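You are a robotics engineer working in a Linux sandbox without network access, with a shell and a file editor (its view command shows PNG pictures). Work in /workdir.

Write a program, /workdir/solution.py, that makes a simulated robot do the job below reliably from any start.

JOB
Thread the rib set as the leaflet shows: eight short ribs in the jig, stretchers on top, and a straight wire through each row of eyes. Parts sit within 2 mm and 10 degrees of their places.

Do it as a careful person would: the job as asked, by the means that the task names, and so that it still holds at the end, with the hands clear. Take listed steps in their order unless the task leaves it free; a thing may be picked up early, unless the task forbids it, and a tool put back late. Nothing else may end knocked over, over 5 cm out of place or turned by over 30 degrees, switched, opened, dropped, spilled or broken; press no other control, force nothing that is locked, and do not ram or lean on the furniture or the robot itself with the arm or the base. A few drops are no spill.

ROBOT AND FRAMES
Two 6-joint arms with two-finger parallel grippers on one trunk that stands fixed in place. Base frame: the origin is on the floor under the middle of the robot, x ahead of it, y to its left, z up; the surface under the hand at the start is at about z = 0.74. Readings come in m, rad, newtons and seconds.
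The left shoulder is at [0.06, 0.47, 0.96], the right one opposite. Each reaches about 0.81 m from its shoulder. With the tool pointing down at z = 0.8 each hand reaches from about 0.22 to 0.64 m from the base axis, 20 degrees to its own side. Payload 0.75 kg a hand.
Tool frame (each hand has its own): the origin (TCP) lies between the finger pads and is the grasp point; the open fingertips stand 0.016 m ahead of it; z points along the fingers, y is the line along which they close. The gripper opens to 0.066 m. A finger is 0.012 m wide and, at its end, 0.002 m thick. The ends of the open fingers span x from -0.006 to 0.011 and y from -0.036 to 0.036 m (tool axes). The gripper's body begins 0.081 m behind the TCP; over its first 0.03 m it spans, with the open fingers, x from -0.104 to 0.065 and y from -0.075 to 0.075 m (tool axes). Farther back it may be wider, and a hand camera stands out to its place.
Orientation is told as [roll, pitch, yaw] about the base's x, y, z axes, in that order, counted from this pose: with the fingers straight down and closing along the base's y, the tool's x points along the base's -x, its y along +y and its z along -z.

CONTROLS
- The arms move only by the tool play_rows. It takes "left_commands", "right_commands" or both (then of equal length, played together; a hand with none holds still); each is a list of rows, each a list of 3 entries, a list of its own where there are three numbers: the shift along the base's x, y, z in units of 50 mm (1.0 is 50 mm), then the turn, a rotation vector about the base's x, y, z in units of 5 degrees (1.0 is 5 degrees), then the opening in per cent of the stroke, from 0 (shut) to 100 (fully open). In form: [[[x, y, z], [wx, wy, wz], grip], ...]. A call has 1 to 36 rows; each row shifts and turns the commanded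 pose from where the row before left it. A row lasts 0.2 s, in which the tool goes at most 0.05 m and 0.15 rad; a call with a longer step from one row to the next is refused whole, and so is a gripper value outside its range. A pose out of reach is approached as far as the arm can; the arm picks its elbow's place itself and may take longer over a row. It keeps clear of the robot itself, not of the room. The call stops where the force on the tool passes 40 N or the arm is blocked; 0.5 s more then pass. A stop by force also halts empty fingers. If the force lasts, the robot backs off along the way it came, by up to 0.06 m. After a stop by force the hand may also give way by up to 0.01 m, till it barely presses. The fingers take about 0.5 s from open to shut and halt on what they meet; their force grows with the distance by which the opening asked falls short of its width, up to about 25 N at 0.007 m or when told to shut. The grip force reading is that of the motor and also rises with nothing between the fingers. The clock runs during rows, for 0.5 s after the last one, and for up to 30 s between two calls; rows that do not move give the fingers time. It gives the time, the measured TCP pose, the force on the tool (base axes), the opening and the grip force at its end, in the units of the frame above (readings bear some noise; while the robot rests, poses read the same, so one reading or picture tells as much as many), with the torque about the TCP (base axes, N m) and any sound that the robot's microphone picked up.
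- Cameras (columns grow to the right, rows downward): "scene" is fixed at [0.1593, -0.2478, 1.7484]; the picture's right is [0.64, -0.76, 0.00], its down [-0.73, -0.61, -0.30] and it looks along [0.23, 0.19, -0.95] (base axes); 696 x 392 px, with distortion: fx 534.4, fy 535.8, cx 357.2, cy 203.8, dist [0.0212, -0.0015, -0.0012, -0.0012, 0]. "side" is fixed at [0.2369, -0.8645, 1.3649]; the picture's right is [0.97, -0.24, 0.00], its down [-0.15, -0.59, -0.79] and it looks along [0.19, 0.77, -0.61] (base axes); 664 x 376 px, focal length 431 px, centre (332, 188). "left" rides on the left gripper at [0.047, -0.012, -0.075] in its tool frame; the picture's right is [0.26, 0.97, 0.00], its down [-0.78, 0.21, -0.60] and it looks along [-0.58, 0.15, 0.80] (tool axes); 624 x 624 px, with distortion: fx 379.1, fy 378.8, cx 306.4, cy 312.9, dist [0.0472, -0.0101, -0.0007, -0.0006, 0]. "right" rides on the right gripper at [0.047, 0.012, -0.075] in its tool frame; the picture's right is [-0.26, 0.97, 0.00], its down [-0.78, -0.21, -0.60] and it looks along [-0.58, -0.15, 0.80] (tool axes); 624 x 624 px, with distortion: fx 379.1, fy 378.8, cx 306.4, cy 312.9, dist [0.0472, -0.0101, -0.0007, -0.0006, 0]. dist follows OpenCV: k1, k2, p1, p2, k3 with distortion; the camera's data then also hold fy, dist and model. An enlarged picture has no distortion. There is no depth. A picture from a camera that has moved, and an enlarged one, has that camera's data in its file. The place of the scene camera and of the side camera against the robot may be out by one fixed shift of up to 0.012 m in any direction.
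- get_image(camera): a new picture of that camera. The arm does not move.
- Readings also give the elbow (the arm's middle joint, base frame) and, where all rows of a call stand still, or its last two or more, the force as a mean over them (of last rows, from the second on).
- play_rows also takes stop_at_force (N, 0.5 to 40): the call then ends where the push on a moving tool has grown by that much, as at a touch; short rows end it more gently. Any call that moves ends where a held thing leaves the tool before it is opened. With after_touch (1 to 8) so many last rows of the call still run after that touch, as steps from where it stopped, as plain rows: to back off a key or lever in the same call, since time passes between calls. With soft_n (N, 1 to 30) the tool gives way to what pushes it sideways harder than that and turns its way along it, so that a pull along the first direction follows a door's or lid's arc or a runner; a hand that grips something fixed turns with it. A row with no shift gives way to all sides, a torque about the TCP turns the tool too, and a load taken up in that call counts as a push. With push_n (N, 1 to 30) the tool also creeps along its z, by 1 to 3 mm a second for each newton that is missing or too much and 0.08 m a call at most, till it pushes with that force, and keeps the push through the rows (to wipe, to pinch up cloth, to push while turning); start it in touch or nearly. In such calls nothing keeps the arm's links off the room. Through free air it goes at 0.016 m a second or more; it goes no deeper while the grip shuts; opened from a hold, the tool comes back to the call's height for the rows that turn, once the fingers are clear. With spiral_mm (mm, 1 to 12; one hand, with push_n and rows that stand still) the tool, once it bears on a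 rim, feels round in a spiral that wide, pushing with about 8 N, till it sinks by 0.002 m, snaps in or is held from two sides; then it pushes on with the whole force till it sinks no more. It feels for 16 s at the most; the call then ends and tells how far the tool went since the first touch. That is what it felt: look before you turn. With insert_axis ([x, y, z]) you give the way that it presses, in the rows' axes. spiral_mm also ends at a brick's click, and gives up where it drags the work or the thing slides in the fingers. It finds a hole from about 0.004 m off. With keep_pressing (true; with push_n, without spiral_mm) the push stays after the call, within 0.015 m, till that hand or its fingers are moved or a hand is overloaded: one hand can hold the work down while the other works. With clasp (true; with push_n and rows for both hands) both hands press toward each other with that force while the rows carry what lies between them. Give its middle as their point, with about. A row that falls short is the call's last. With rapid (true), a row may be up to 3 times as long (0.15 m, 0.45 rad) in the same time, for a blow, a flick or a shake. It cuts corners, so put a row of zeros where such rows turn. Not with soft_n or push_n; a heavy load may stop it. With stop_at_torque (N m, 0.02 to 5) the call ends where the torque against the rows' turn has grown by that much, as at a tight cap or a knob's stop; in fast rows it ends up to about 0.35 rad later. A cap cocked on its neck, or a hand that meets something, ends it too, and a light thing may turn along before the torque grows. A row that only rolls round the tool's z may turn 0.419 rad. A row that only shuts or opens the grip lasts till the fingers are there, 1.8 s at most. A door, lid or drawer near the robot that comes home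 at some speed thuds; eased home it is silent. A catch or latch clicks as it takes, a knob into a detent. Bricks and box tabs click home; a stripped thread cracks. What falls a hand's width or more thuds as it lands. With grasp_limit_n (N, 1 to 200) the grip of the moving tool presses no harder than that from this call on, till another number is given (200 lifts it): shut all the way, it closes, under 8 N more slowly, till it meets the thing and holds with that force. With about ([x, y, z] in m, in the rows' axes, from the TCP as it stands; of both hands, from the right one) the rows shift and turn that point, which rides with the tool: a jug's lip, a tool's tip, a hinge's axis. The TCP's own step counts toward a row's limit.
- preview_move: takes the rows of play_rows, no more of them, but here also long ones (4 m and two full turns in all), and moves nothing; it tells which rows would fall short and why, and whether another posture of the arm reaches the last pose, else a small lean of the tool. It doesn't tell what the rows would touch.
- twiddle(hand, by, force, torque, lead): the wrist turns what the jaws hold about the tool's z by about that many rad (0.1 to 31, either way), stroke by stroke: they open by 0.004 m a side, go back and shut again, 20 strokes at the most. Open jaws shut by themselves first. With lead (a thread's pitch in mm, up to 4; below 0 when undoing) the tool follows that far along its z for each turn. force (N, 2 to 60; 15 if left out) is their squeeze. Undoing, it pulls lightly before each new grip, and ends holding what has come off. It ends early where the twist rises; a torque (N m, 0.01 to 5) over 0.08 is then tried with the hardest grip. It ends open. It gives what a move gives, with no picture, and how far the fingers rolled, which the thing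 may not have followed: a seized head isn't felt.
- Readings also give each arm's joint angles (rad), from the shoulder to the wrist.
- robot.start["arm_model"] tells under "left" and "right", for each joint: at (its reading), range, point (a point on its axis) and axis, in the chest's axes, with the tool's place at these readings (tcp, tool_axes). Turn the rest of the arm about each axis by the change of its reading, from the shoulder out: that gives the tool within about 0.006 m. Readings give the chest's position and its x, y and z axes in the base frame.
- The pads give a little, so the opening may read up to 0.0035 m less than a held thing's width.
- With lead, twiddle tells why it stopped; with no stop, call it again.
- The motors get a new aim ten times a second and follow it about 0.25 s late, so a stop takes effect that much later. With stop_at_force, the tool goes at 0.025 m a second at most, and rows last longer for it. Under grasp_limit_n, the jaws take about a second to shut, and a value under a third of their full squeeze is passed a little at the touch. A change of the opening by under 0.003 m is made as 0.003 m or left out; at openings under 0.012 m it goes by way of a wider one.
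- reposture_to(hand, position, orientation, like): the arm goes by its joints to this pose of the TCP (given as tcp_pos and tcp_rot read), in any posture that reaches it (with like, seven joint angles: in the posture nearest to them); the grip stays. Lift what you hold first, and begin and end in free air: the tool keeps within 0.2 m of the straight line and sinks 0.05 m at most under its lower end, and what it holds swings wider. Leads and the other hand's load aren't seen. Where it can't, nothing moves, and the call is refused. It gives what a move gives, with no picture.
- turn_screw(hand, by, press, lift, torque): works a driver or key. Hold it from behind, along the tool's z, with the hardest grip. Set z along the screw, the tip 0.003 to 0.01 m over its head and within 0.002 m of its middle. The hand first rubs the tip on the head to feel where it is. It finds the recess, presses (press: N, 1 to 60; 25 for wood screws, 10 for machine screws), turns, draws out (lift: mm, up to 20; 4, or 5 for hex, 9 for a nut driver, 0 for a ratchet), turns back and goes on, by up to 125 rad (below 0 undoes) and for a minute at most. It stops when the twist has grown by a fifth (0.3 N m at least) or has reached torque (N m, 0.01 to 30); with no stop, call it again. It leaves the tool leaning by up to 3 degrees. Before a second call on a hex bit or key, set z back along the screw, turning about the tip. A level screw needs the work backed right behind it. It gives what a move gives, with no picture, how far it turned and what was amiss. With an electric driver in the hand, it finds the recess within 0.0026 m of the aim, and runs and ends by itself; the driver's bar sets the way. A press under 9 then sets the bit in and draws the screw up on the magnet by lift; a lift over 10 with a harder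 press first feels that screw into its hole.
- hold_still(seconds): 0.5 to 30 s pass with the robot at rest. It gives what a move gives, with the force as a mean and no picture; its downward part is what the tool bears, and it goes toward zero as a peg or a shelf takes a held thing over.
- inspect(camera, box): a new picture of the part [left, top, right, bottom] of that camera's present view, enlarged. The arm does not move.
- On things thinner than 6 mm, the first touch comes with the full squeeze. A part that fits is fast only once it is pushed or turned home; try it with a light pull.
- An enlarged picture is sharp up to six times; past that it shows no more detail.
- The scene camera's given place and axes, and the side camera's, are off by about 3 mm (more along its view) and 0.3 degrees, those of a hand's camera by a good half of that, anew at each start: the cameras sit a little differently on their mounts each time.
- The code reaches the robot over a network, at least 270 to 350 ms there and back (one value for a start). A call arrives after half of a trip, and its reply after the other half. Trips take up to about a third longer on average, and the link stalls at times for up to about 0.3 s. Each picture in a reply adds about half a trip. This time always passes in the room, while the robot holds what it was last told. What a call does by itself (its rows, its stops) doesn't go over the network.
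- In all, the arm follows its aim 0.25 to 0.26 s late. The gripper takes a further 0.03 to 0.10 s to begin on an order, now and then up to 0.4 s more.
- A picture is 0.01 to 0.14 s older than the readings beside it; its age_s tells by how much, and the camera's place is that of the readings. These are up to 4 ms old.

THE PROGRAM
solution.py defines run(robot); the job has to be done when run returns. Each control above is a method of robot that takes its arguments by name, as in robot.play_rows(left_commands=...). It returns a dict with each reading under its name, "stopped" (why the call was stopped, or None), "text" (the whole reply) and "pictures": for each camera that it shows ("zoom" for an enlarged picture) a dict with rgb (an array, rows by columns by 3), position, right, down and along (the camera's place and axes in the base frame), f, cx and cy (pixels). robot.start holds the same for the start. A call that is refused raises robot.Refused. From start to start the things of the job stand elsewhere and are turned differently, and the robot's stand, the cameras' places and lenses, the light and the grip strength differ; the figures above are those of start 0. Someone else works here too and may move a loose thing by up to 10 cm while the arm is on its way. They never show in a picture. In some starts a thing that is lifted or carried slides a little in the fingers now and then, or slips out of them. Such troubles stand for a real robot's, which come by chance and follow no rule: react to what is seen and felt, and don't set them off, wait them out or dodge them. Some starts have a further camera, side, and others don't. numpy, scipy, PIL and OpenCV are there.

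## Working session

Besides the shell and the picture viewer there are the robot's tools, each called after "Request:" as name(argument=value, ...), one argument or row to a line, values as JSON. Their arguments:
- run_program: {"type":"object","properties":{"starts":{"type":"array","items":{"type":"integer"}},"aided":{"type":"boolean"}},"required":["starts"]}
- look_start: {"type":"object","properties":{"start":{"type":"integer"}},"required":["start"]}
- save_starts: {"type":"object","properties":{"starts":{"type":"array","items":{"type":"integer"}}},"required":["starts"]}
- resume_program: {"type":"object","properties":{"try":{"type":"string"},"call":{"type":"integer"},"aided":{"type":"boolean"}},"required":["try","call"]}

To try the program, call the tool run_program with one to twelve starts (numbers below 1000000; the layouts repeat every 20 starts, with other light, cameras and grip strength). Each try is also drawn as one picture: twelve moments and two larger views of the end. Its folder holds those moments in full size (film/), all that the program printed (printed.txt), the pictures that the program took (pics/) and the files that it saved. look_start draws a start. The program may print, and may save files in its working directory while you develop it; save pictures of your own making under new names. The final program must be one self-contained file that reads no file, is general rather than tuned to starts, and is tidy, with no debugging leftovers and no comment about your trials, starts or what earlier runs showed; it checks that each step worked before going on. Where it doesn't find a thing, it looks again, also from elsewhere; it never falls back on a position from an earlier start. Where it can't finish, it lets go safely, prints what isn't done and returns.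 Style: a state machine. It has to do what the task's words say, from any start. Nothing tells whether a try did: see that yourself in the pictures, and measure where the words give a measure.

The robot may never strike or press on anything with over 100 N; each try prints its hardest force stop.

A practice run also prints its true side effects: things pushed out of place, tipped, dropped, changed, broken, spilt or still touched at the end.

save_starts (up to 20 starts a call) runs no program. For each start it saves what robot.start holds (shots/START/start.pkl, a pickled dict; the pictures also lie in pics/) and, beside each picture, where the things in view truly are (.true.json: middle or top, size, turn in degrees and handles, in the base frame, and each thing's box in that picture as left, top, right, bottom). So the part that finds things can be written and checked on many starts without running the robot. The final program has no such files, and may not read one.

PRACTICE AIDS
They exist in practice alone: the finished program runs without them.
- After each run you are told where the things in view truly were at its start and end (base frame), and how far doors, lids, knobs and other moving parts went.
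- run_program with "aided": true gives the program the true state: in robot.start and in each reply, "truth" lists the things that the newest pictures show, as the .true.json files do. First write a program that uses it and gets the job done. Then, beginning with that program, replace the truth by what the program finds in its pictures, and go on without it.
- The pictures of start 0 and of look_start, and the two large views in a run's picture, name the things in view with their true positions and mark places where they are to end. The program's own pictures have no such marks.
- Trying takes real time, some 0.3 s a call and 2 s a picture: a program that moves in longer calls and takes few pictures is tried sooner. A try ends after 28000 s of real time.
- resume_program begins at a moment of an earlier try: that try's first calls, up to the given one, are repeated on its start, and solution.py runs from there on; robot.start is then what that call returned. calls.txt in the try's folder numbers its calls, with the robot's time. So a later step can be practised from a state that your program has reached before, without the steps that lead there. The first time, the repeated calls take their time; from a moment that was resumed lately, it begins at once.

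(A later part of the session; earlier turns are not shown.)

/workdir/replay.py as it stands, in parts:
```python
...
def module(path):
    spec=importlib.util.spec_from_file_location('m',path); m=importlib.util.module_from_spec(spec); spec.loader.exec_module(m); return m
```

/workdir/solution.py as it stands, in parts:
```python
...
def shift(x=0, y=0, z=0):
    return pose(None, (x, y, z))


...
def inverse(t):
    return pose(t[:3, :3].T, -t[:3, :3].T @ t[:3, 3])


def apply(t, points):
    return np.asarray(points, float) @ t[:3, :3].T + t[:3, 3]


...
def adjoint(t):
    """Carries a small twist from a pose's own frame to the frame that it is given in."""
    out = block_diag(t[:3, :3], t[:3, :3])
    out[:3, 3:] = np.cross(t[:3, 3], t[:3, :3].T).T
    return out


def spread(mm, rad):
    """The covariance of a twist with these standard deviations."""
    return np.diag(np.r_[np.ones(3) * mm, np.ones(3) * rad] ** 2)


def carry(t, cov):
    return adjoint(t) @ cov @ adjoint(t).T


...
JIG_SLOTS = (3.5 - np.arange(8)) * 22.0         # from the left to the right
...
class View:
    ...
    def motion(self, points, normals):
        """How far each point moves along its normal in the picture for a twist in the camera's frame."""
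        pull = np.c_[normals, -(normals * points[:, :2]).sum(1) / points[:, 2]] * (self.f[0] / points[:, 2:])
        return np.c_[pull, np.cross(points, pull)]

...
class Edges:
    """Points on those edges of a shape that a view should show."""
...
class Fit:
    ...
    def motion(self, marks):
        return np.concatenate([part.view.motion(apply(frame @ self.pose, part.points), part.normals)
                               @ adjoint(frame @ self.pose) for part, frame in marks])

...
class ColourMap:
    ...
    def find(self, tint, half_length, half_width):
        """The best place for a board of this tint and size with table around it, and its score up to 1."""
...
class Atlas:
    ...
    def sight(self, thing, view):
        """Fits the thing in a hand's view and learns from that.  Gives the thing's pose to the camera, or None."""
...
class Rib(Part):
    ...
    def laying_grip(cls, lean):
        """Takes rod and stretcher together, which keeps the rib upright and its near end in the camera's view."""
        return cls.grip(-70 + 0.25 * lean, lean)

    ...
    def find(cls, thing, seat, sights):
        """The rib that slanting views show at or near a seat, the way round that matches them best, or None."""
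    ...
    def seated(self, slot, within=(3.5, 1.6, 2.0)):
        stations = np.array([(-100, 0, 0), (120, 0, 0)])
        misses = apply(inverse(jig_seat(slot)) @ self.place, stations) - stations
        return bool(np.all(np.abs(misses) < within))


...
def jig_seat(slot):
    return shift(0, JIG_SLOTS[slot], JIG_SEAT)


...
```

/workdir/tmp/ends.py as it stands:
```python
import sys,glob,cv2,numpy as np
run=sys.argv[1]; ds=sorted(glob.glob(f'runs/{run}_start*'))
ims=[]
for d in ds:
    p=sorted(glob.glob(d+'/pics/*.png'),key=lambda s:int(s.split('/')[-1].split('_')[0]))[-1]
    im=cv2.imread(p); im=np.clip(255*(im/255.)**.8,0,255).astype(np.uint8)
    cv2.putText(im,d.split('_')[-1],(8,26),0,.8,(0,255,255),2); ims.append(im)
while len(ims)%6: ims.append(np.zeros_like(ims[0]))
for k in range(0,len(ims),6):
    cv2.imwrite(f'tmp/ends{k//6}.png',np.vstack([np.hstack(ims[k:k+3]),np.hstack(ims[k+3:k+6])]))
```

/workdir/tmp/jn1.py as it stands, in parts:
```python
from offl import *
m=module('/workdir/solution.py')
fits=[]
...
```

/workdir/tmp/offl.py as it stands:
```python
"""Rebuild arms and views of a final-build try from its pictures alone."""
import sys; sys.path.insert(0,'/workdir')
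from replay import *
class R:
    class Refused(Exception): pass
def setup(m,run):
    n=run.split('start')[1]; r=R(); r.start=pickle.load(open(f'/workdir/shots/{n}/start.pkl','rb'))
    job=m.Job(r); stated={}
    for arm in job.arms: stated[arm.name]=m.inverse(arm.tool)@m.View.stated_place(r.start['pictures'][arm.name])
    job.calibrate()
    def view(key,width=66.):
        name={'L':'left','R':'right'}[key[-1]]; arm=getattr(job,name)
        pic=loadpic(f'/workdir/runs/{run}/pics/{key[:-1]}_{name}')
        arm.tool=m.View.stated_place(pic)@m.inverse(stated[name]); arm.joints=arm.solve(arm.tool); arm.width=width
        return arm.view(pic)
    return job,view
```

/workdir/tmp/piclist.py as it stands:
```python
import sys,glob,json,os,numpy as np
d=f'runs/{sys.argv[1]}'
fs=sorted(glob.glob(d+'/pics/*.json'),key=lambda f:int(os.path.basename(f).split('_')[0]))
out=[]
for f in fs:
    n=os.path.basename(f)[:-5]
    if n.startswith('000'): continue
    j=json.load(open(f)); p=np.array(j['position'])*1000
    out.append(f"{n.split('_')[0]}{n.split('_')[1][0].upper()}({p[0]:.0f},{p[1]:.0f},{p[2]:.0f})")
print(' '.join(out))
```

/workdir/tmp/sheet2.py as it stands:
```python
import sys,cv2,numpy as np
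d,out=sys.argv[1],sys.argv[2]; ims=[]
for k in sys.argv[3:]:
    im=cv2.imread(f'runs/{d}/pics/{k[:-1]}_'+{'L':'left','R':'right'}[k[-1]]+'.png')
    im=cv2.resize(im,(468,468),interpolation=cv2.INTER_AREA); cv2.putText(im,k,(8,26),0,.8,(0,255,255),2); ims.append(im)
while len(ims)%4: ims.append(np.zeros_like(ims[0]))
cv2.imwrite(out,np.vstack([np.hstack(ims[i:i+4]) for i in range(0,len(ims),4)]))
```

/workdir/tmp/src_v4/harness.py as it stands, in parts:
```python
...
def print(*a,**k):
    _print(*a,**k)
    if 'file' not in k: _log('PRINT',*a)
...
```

```bash
cd /workdir; python3 tmp/piclist.py 049_start685277; cat runs/049_start685277/printed.txt; python3 tmp/ends.py 049
```

```text
005L(398,71,963) 010R(406,-290,958) 015L(414,324,967) 020R(408,-25,960) 024L(279,121,897) 028L(288,121,842) 033L(292,-50,870) 037L(290,-49,842) 043L(412,65,966) 048R(408,-288,961) 052L(251,73,877) 056L(271,74,825) 061L(273,-69,850) 066L(274,-71,829) 073L(275,-72,829) 077L(273,-71,826) 082L(412,63,967) 086R(407,-289,959) 090L(411,63,963) 094R(415,-296,964) 098L(421,329,966) 102R(406,-27,959) 104R(291,-45,896) 108R(290,-43,843) 112R(292,-42,870) 115R(294,-43,842) 120R(401,-284,965) 124L(342,68,969) 126L(225,193,849) 130L(258,195,805) 134L(262,-92,831) 139L(262,-93,806) 143L(411,64,966) 147R(407,-288,961) 151L(381,192,902) 154L(382,193,847) 161R(417,-161,927) 163R(368,-158,935) 166R(366,-138,890) 173R(267,-87,844) 176R(266,-85,820) 181R(407,-289,960) 184L(410,64,966) 186L(433,144,903) 190L(435,146,848) 195R(416,-159,930) 197R(366,-159,937) 201R(365,-136,892) 207R(268,-107,845) 210R(268,-107,818) 215R(406,-289,960) 218L(412,63,967) 222R(250,77,876) 225R(271,78,822) 229R(270,-129,852) 233R(271,-130,824) 238R(406,-289,961) 241L(411,64,966) 243L(472,218,909) 246L(458,217,856) 252R(308,-128,939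) 254R(367,-130,958) 257R(366,-123,910) 264R(281,-153,863) 267R(281,-153,834) 271R(407,-288,961) 274L(410,64,967) 277L(345,120,909) 280L(358,120,855) 286R(310,-127,939) 288R(367,-133,958) 292R(366,-124,907) 298R(280,-176,862) 301R(280,-176,837) 305R(406,-289,960) 309L(411,64,968) 311L(411,64,967) 314R(407,-288,962) 316R(301,-384,962) 318R(517,-392,954) 321R(437,-406,904) 324R(434,-392,850) 330R(417,-392,864) 332R(553,-201,875) 334R(556,-305,863) 347R(463,-232,914) 349R(552,-279,914) 359L(463,10,919) 362L(556,12,921) 364L(556,12,920) 368L(462,12,917) 370L(555,12,921) 373R(463,-188,909) 375R(574,-188,907) 379L(411,64,966) 382R(407,-288,962) 384R(298,-392,963) 386R(516,-392,955) 388R(398,-406,905) 391R(399,-392,852) 396R(416,-392,864) 399R(320,-204,878) 401R(317,-308,866) 413R(368,-235,913) 415R(261,-280,915) 425L(373,11,926) 427L(261,-33,921) 429L(260,-32,921) 433L(374,-34,926) 435L(261,-34,922) 438R(370,-189,912) 440R(263,-190,915) 444L(411,65,967) 447R(408,-289,960)
Setback: the rib is not seated.
```

View /workdir/tmp/ends0.png

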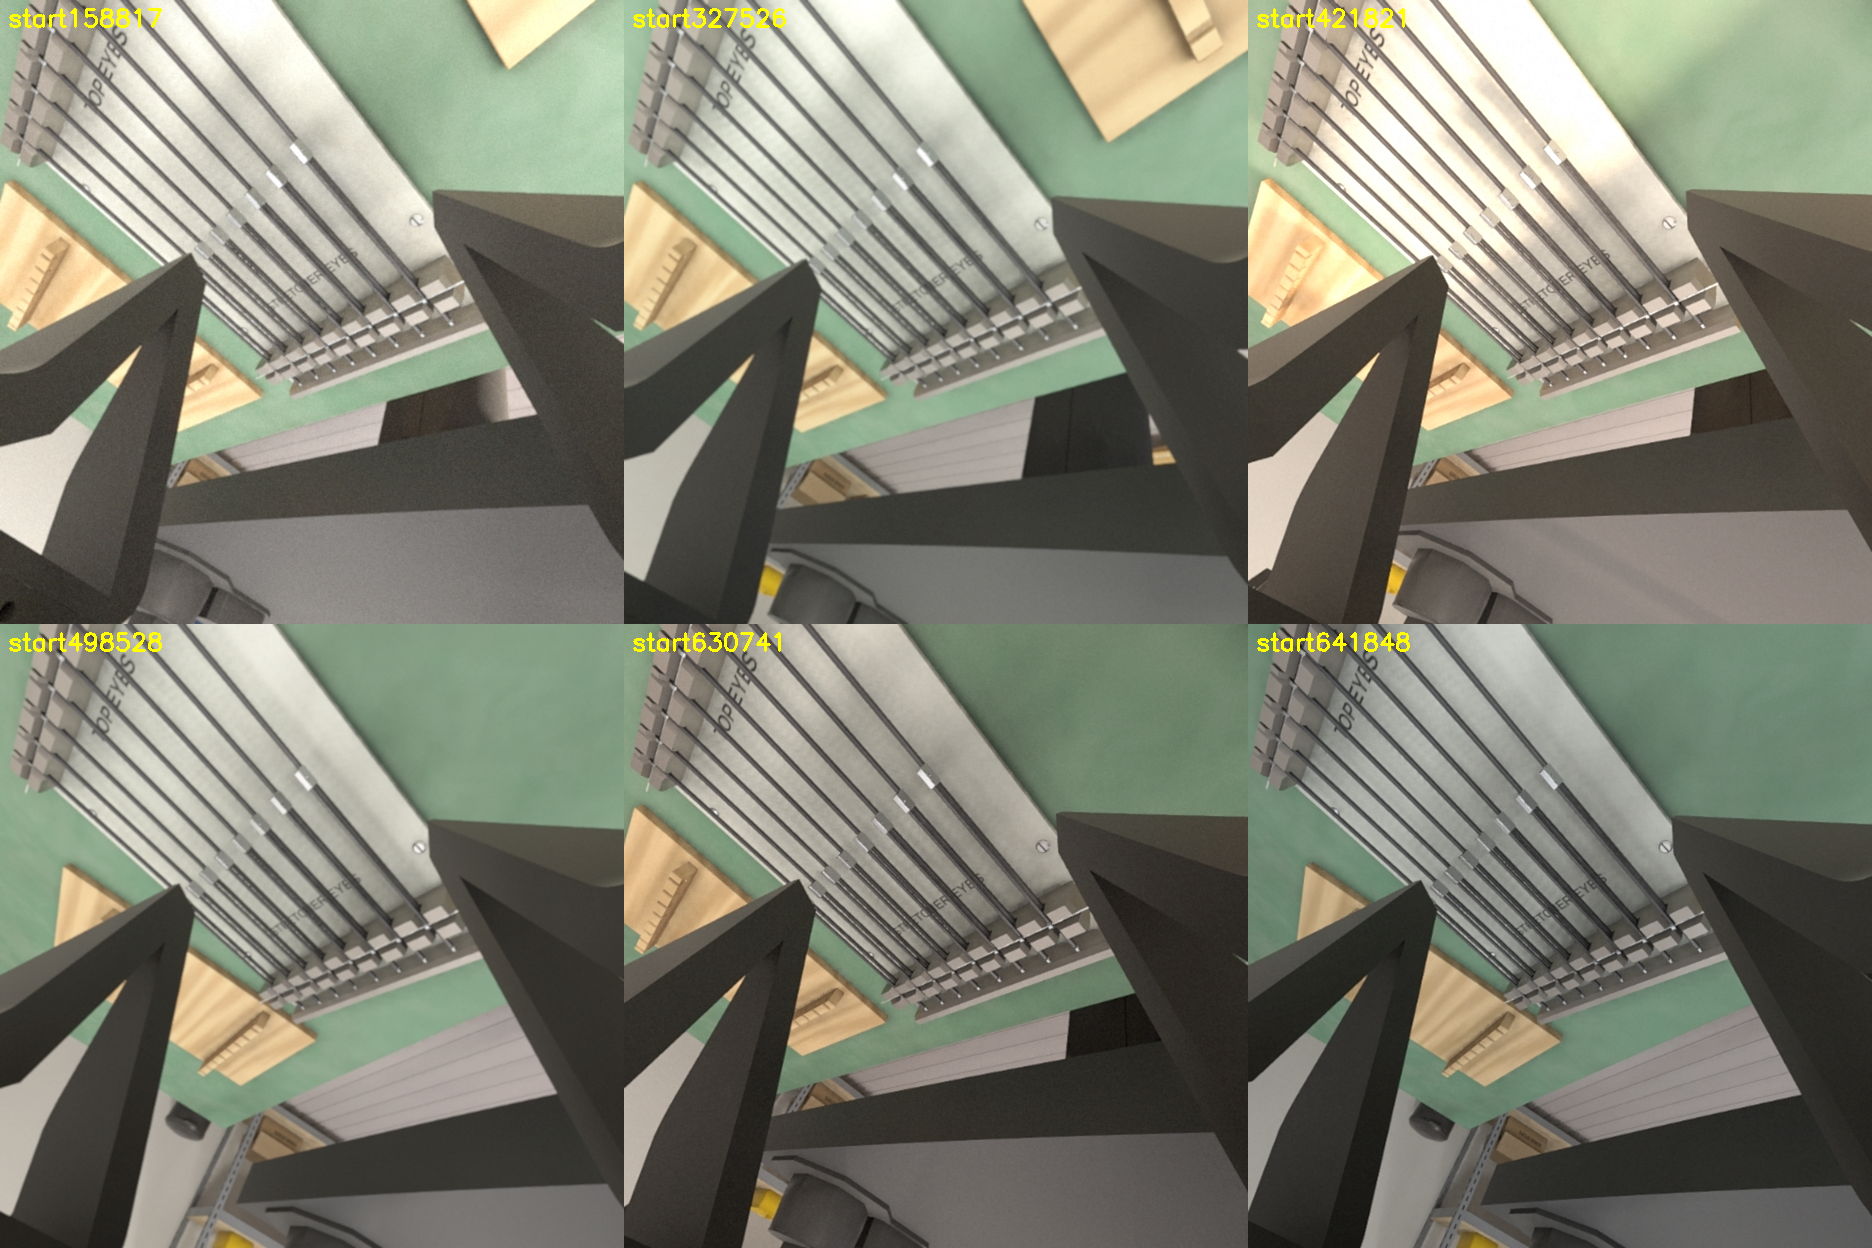

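View /workdir/tmp/ends1.png

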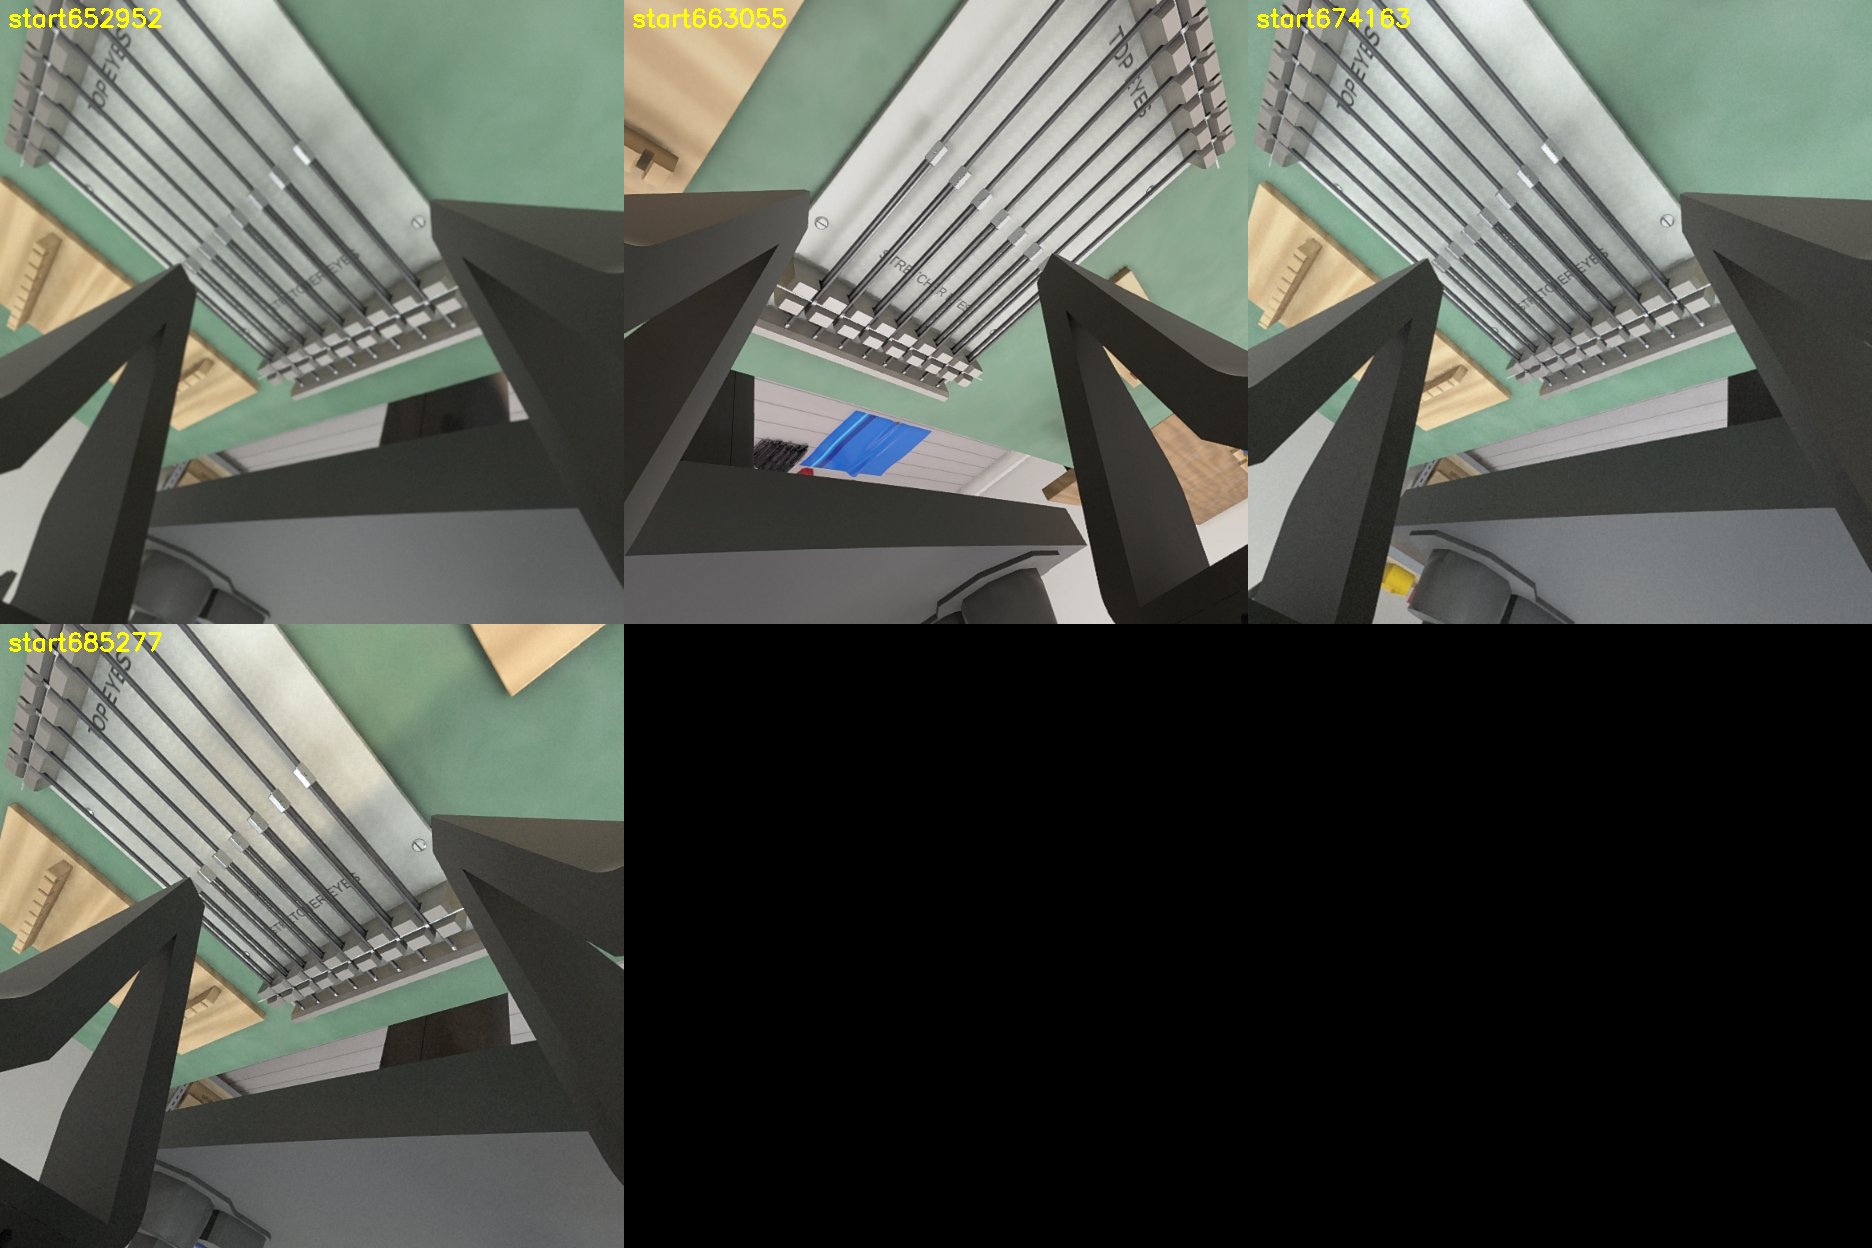

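```bash
cd /workdir; python3 tmp/sheet2.py 049_start685277 tmp/s1.png 052L 056L 061L 066L 073L 077L 082L 086R
```

```text
(no output)
```

View /workdir/tmp/s1.png

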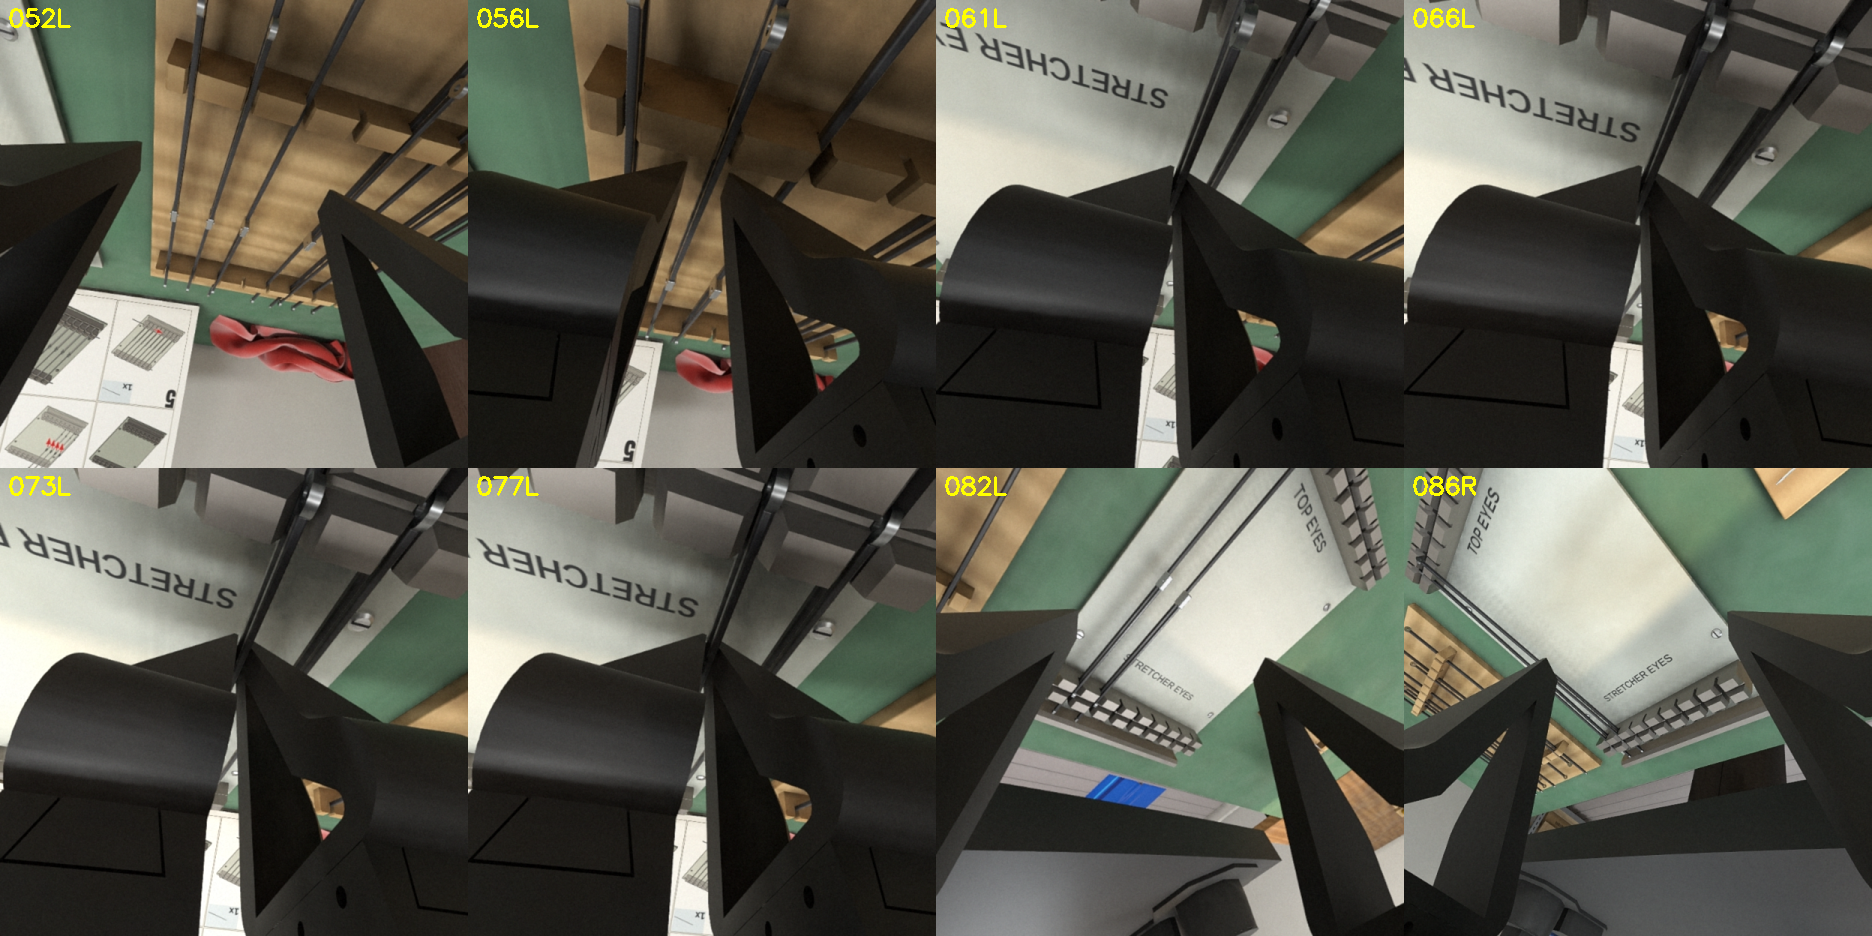

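```bash
cd /workdir; python3 - <<'EOF'
import cv2,numpy as np
d='runs/049_start685277/pics/'
def crop(n,b,s):
    im=cv2.imread(d+n+'.png'); im=np.clip(255*(im/255.)**.6,0,255).astype(np.uint8)
    c=cv2.resize(im[b[1]:b[3],b[0]:b[2]],None,fx=s,fy=s,interpolation=cv2.INTER_CUBIC); cv2.putText(c,n,(8,26),0,.8,(0,255,255),2); return c
a=[crop(n,(260,0,620,240),1.7) for n in ('061_left','066_left','073_left')]
b=[crop('077_left',(260,0,620,240),1.7),crop('082_left',(100,250,280,370),3.4),crop('104_right',(60,0,420,240),1.7)]
c=[crop('108_right',(60,0,420,240),1.7),crop('115_right',(60,0,420,240),1.7),crop('124_left',(100,250,460,490),1.7)]
cv2.imwrite('tmp/s2.png',np.vstack([np.hstack(a),np.hstack(b),np.hstack(c)]))
EOF
sed -n '/^class Arm/,/^class Thing/p' src/p3_arm.py | sed -n '/def move/,$p'
```

```text
    def move(self, *goals, pace=36.0, free=True):
        """Goes straight through the goals at `pace` mm a row."""
        legs = [line(start, goal) for start, goal in zip((self.tool, *goals), goals)]
        self.drive([row for leg in legs for row in self.rows_along(leg, pace)], free)

    def travel(self, goal, opening=None):
        """Rises clear of the table's things, sets the opening, crosses to above the goal and comes down on it."""
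        arc = self.arc(goal)
        self.timed(arc, 36)
        rows = self.rows_along(line(self.tool, arc[0]), 30) if arc[0][2, 3] > self.tool[2, 3] + 2 else []
        self.opening = self.opening if opening is None else opening
        if arc[-1][2, 3] > goal[2, 3] + 5:
            rows += self.rows_along(arc, 36) + self.rows_along(line(arc[-1], goal), 24)
        else:
            rows += self.rows_along(arc[:-1] + [goal], 36)
        self.drive(rows, True)

    def miss(self, goal):
        error = to_twist(inverse(goal) @ self.tool)
        return np.linalg.norm(error[:3]), np.linalg.norm(error[3:])

    def settle(self, goal, mm=1.3, rad=0.007):
        for _ in range(4):
            if np.all(np.less(self.miss(goal), (mm, rad))):
                break
            self.move(goal, pace=8)

    def grip(self, opening):
        self.opening = opening
        self.play([[[0, 0, 0], [0, 0, 0], self.percent()]])

    def let_go(self):
        self.load = None
        self.grip(14)
        self.squeeze = FULL_SQUEEZE
        self.move(shift(z=15) @ self.tool, pace=10)

    def set_down(self):
        """Lowers the load to just over the things on the table, and lets go."""
        height = apply(self.tool, self.load.ends())[:, 2].min() - TABLE
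        self.move(shift(z=min(35 - height, 0)) @ self.tool, pace=10, free=False)
        self.let_go()

    def view(self, picture=None):
        picture = picture or self.robot.get_image(camera=self.name)["pictures"][self.name]
        camera = inverse(self.mount)
        view = View(picture, self.tool @ self.mount, [(hand_mask(round(self.width * 2) / 2), camera)])
        view.arm, view.joints = self, self.joints
        return view

    def sees(self, tool, points):
        """Which of the points lie well within the camera's view, and between or above the open fingers."""
        points = apply(inverse(tool @ self.mount), points)
        rays = points @ self.mount[:3, :3].T
        aside = self.mount[1, 3] + rays[:, 1] / np.maximum(rays[:, 2], 1e-3) * (FINGER_END - self.mount[2, 3])
        free = (np.abs(aside) < (0 if self.load else 29)) | (rays[:, 0] > -0.3 * rays[:, 2])
        return free & (np.abs(points[:, :2]).max(1) < 0.74 * points[:, 2])

    def calibrate(self, view):
        """Finds where the camera really sits, from the open fingers in its picture."""
        view.hidden, camera = [], inverse(self.mount)
        fit = Fit(Shape(finger_solids(self.width, FINGER) + knuckle_solids(self.width)), [(view, camera)], np.eye(4),
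                  carry(self.mount, spread((1.2, 1.2, 2.5), 0.003)))
        self.calibrated = fit.share > 0.7
        if self.calibrated:
            self.mount = inverse(camera @ fit.pose)
        return self.calibrated


# ------------------------------------------------------------------------------------------------------- the atlas

class Thing:
```

View /workdir/tmp/s2.png

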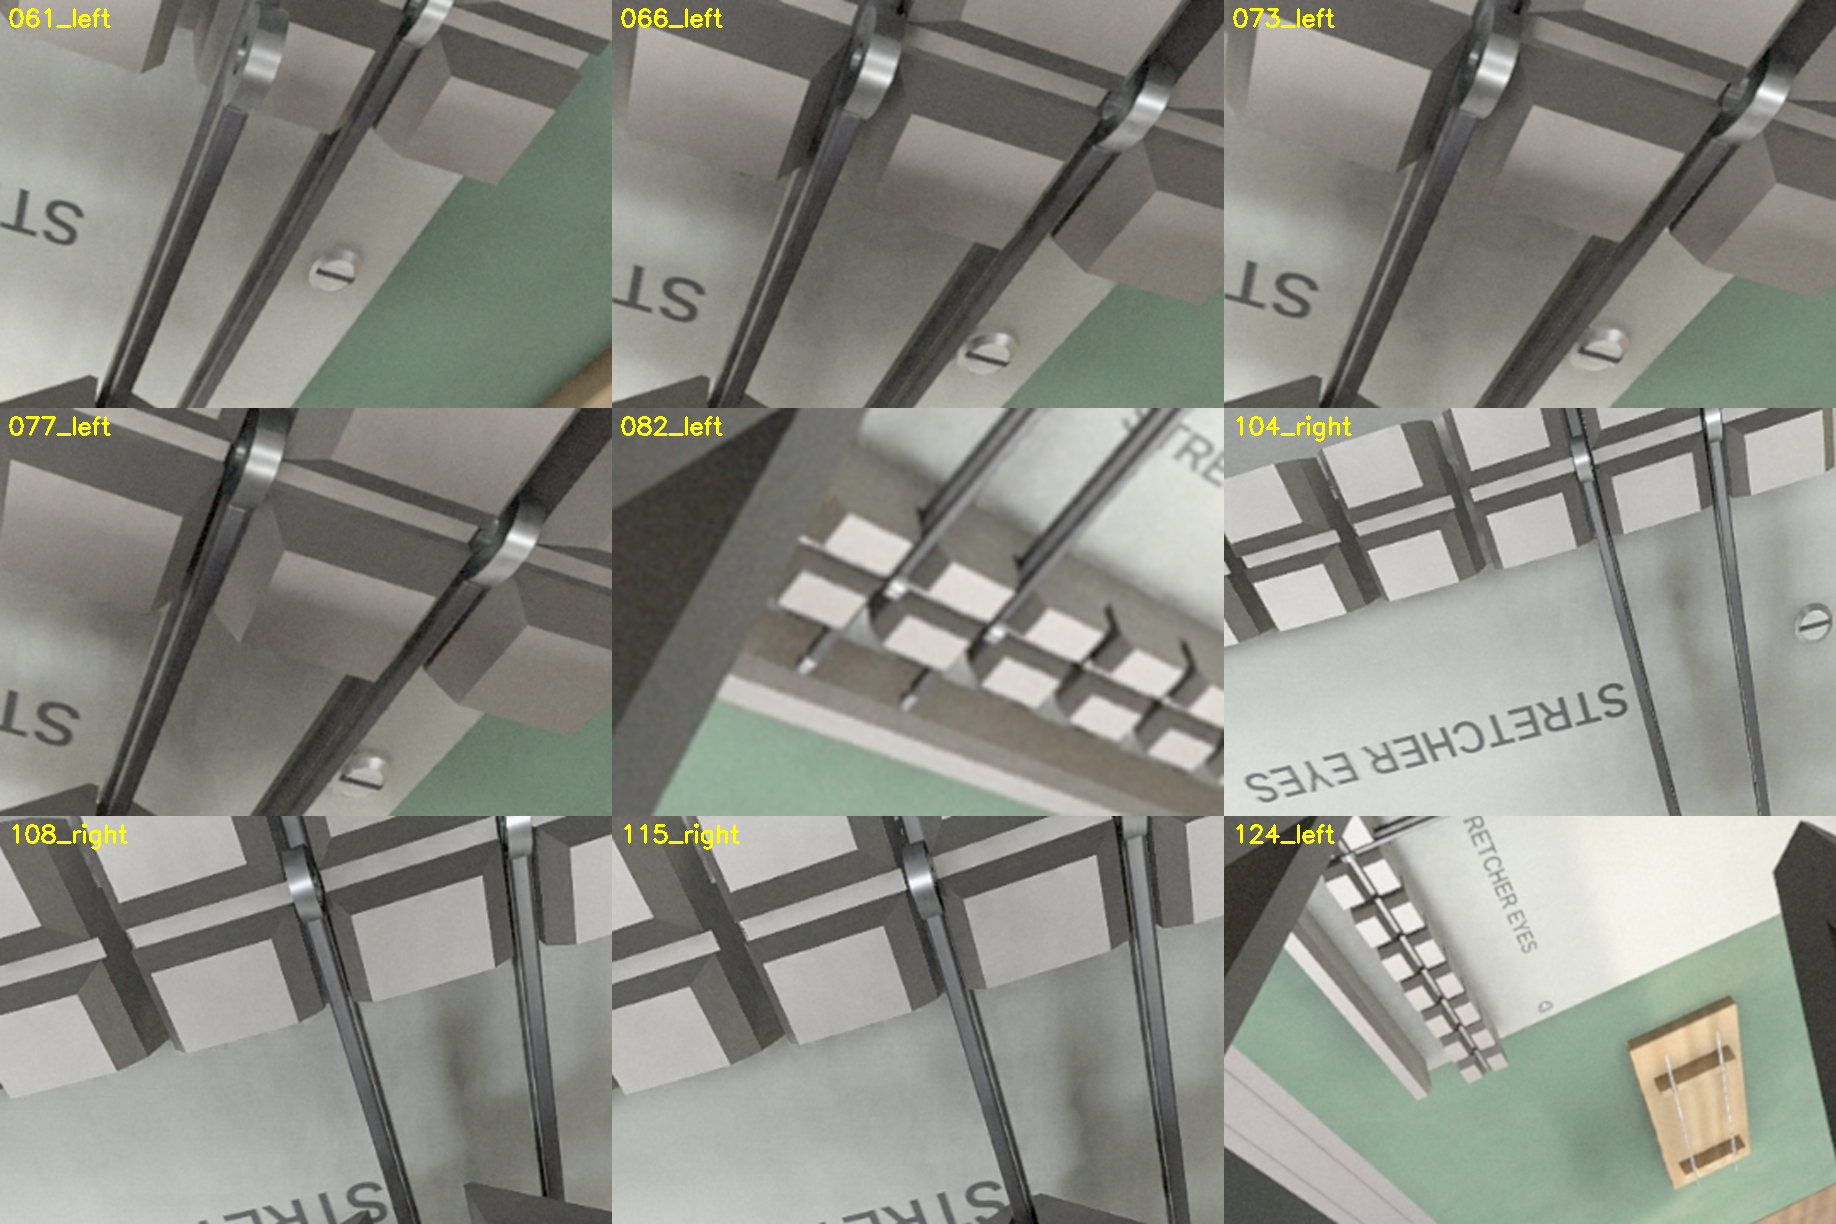

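```bash
cd /workdir; python3 - <<'EOF'
import cv2,numpy as np
d='runs/049_start685277/pics/'
def crop(n,b,s):
    im=cv2.imread(d+n+'.png'); im=np.clip(255*(im/255.)**.7,0,255).astype(np.uint8)
    c=cv2.resize(im[b[1]:b[3],b[0]:b[2]],None,fx=s,fy=s,interpolation=cv2.INTER_CUBIC); cv2.putText(c,n,(8,26),0,.8,(0,255,255),2); return c
a=[crop(n,(0,70,150,220),4) for n in ('086_right','094_right','147_right')]
b=[crop(n,(0,0,624,624),600/624) for n in ('090_left','102_right','120_right')]
cv2.imwrite('tmp/s2.png',np.vstack([np.hstack(a),np.hstack(b)]))
EOF
cd tmp; cat > jn2.py <<'EOF'
from offl import *
m=module('/workdir/solution.py')
job,view=setup(m,'049_start685277')
for k in ['005L','010R','043L','048R']: job.atlas.sight(job.jig,view(k))
for pair in (['082L','086R'],['090L','094R'],['120R','124L'],['143L','147R']):
    sights=[]
    for k in pair:
        v=view(k); sights.append((v,job.atlas.sight(job.jig,v)))
    for slot in (0,1):
        rib=m.Rib.find(job.jig,m.jig_seat(slot),sights)
        st=np.array([(-100,0,0),(120,0,0)])
        print(pair,slot,None if rib is None else ((m.apply(m.inverse(m.jig_seat(slot))@rib.place,st)-st).round(1).tolist(),rib.seated(slot)))
EOF
python3 jn2.py
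```

```text
['082L', '086R'] 0 ([[-0.0, -0.1, -0.4], [-0.0, -0.2, 0.2]], True)
['082L', '086R'] 1 ([[0.1, 0.2, 0.3], [-0.1, 4.6, 6.7]], False)
['090L', '094R'] 0 ([[-0.0, -0.1, -0.3], [-0.0, -0.2, 0.1]], True)
['090L', '094R'] 1 ([[0.1, 0.2, 0.3], [-0.1, 4.5, 6.6]], False)
['120R', '124L'] 0 ([[0.0, -0.3, 0.1], [-0.0, -0.0, 0.1]], True)
['120R', '124L'] 1 ([[0.0, 0.2, -0.2], [-0.0, 0.4, 0.2]], True)
['143L', '147R'] 0 ([[-0.0, -0.1, -0.4], [-0.0, -0.2, 0.2]], True)
['143L', '147R'] 1 ([[0.0, 0.3, -0.4], [-0.0, 0.3, 0.2]], True)
```

View /workdir/tmp/s2.png

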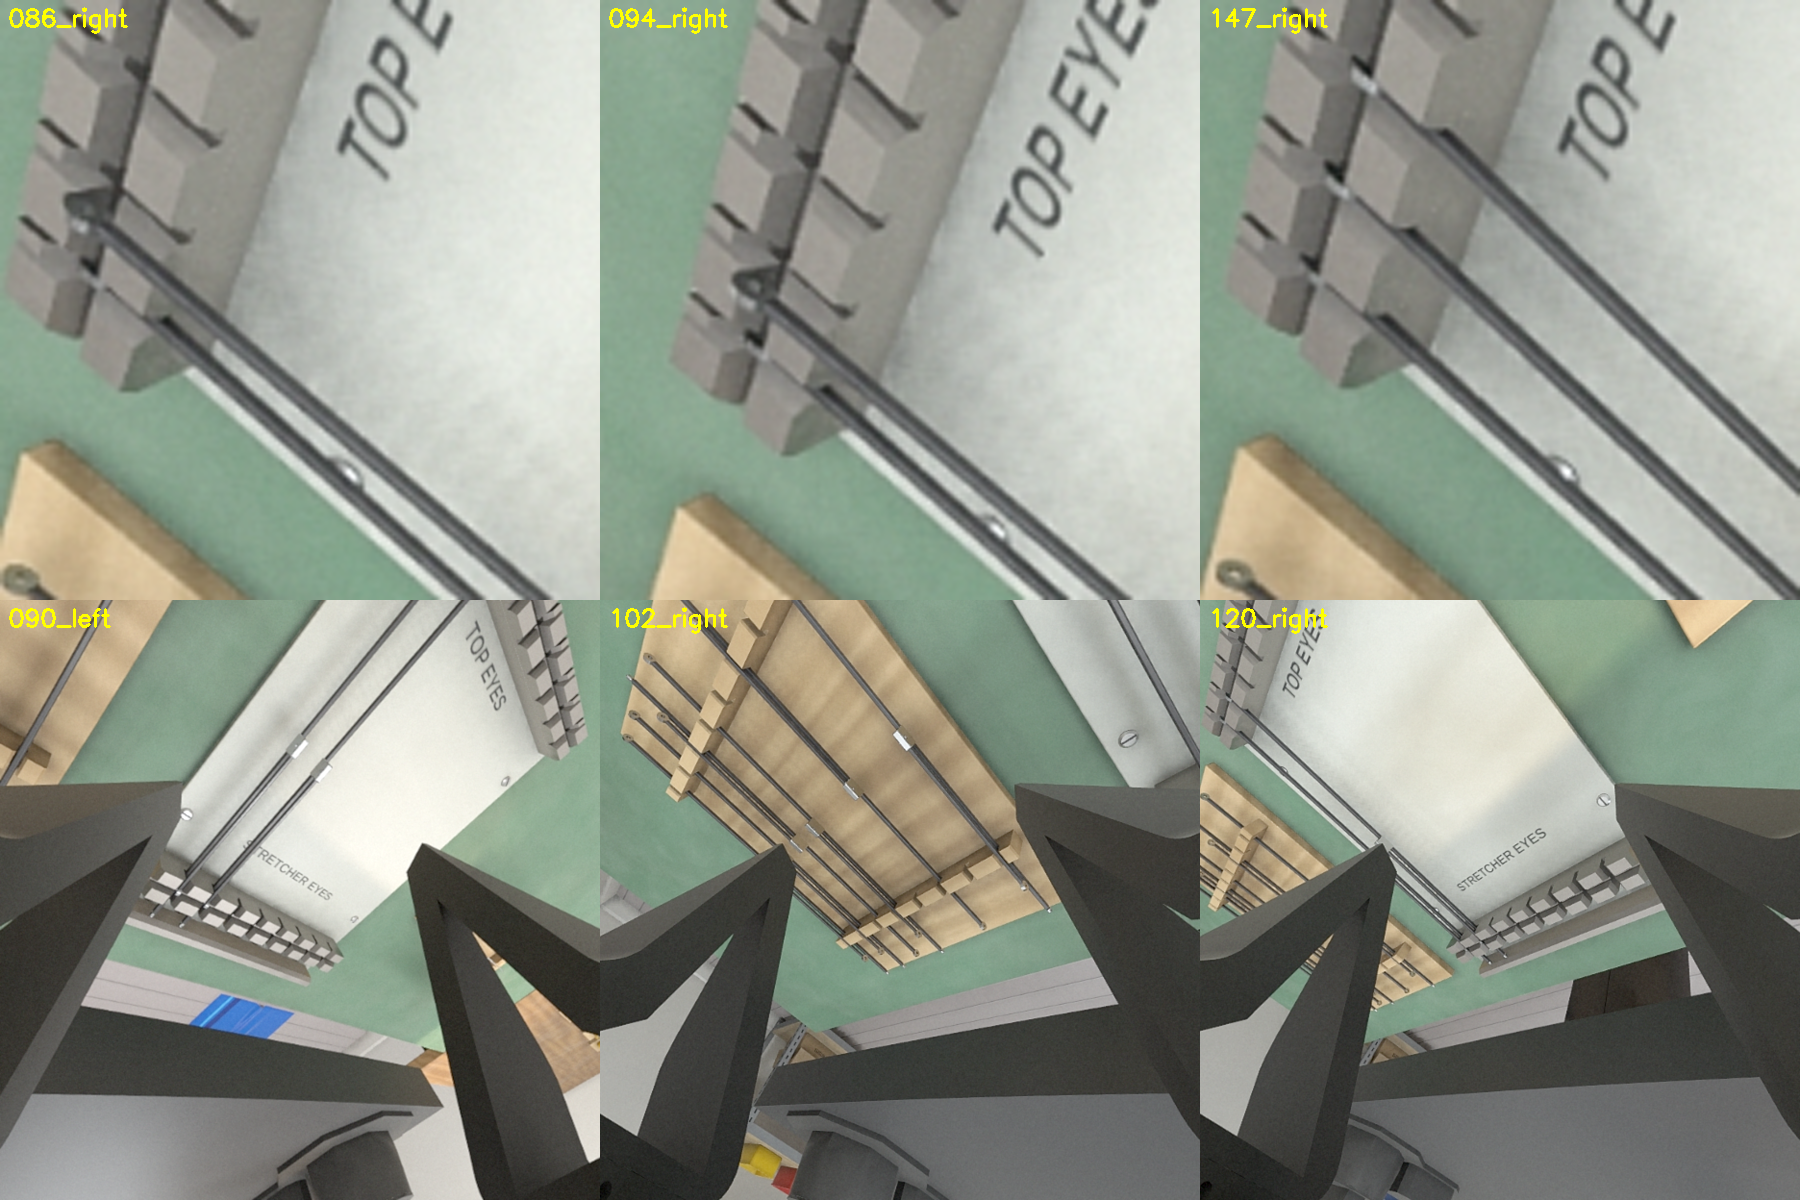

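```bash
cd /workdir/tmp; cat > jn3.py <<'EOF'
from offl import *
m=module('/workdir/solution.py')
job,view=setup(m,'050_start766549')
v0={'L':view('029L',2.5),'R':view('221R',2.5)}
for name,key in (('left','L'),('right','R')):
  arm=getattr(job,name); v=v0[key]
  for slot in (0,4,7):
    for lean in (-10,5,15,25,35):
        row=[]
        for back in (0,8,16,24):
            grip=m.Rib.laying_grip(lean)
            hand=m.shift(-back,0,28)@m.jig_seat(slot)@grip
            frame=m.inverse(hand@arm.mount)
            v.hidden=v.hidden[:1]+[(m.RIB_MASK,frame@m.shift(-back,0,28)@m.jig_seat(slot))]
            e=m.Edges(v,job.jig.shape,frame,[])
            mo=v.motion(m.apply(frame,e.points),e.normals)@m.adjoint(frame)
            prior=np.linalg.inv(m.spread(5,0.05)); cov=np.linalg.inv(mo.T@mo+prior)
            far=m.carry(m.inverse(m.shift(135,m.JIG_SLOTS[slot],20)),cov)
            row.append(f"{len(e):4d} x{np.sqrt(far[0,0]):.2f} y{np.sqrt(far[1,1]):.2f}")
        print(name,slot,f"{lean:3d}",' | '.join(row))
EOF
python3 jn3.py
```

```text
left 0 -10  225 x0.07 y0.22 |  320 x0.03 y0.14 |  367 x0.02 y0.13 |  372 x0.02 y0.14
left 0   5  181 x0.08 y0.25 |  267 x0.03 y0.17 |  415 x0.03 y0.14 |  454 x0.03 y0.14
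left 0  15  158 x0.07 y0.33 |  273 x0.05 y0.20 |  370 x0.04 y0.16 |  409 x0.04 y0.19
left 0  25  122 x0.09 y0.48 |  217 x0.07 y0.31 |  252 x0.06 y0.24 |  310 x0.05 y0.22
left 0  35  108 x0.08 y0.32 |  176 x0.08 y0.41 |  247 x0.07 y0.28 |  285 x0.06 y0.27
left 4 -10  394 x0.02 y0.09 |  524 x0.01 y0.08 |  586 x0.01 y0.07 |  619 x0.01 y0.07
left 4   5  293 x0.02 y0.11 |  404 x0.02 y0.08 |  634 x0.01 y0.06 |  702 x0.02 y0.06
left 4  15  255 x0.03 y0.13 |  409 x0.02 y0.10 |  514 x0.02 y0.09 |  582 x0.02 y0.09
left 4  25  192 x0.07 y0.21 |  319 x0.05 y0.16 |  358 x0.03 y0.14 |  419 x0.03 y0.13
left 4  35  142 x0.08 y0.34 |  249 x0.05 y0.19 |  324 x0.05 y0.18 |  362 x0.04 y0.18
left 7 -10  305 x0.03 y0.13 |  364 x0.02 y0.13 |  413 x0.02 y0.13 |  447 x0.02 y0.12
left 7   5  252 x0.03 y0.14 |  305 x0.02 y0.14 |  416 x0.02 y0.13 |  462 x0.03 y0.14
left 7  15  253 x0.03 y0.15 |  347 x0.03 y0.14 |  368 x0.03 y0.15 |  392 x0.03 y0.17
left 7  25  192 x0.07 y0.18 |  289 x0.06 y0.16 |  282 x0.04 y0.17 |  290 x0.05 y0.19
left 7  35  141 x0.09 y0.22 |  224 x0.06 y0.17 |  255 x0.07 y0.18 |  243 x0.05 y0.20
right 0 -10  302 x0.03 y0.17 |  310 x0.03 y0.16 |  323 x0.03 y0.16 |  369 x0.02 y0.13
right 0   5  186 x0.04 y0.19 |  231 x0.03 y0.16 |  334 x0.02 y0.14 |  418 x0.02 y0.15
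right 0  15  160 x0.08 y0.22 |  281 x0.04 y0.15 |  349 x0.03 y0.15 |  353 x0.03 y0.17
right 0  25  115 x0.12 y0.25 |  209 x0.07 y0.19 |  288 x0.05 y0.17 |  287 x0.04 y0.19
right 0  35   83 x0.16 y0.29 |  157 x0.07 y0.22 |  224 x0.06 y0.18 |  247 x0.06 y0.20
right 4 -10  389 x0.02 y0.09 |  427 x0.02 y0.09 |  452 x0.02 y0.08 |  544 x0.01 y0.07
right 4   5  189 x0.03 y0.17 |  277 x0.03 y0.12 |  490 x0.02 y0.08 |  638 x0.02 y0.07
right 4  15  159 x0.05 y0.20 |  308 x0.03 y0.12 |  451 x0.02 y0.09 |  535 x0.03 y0.10
right 4  25   92 x0.16 y0.59 |  199 x0.06 y0.26 |  319 x0.04 y0.18 |  378 x0.03 y0.16
right 4  35   51 x0.32 y2.18 |  136 x0.08 y0.77 |  232 x0.05 y0.33 |  302 x0.04 y0.28
right 7 -10  267 x0.03 y0.16 |  290 x0.07 y0.16 |  303 x0.03 y0.15 |  383 x0.02 y0.13
right 7   5  134 x0.09 y0.32 |  211 x0.08 y0.21 |  383 x0.03 y0.14 |  438 x0.03 y0.15
right 7  15  107 x0.08 y0.42 |  213 x0.06 y0.25 |  321 x0.04 y0.17 |  404 x0.03 y0.17
right 7  25   74 x0.16 y0.93 |  137 x0.08 y0.42 |  236 x0.06 y0.28 |  287 x0.05 y0.21
right 7  35   70 x0.20 y1.09 |  118 x0.09 y0.57 |  195 x0.08 y0.37 |  253 x0.06 y0.27
```

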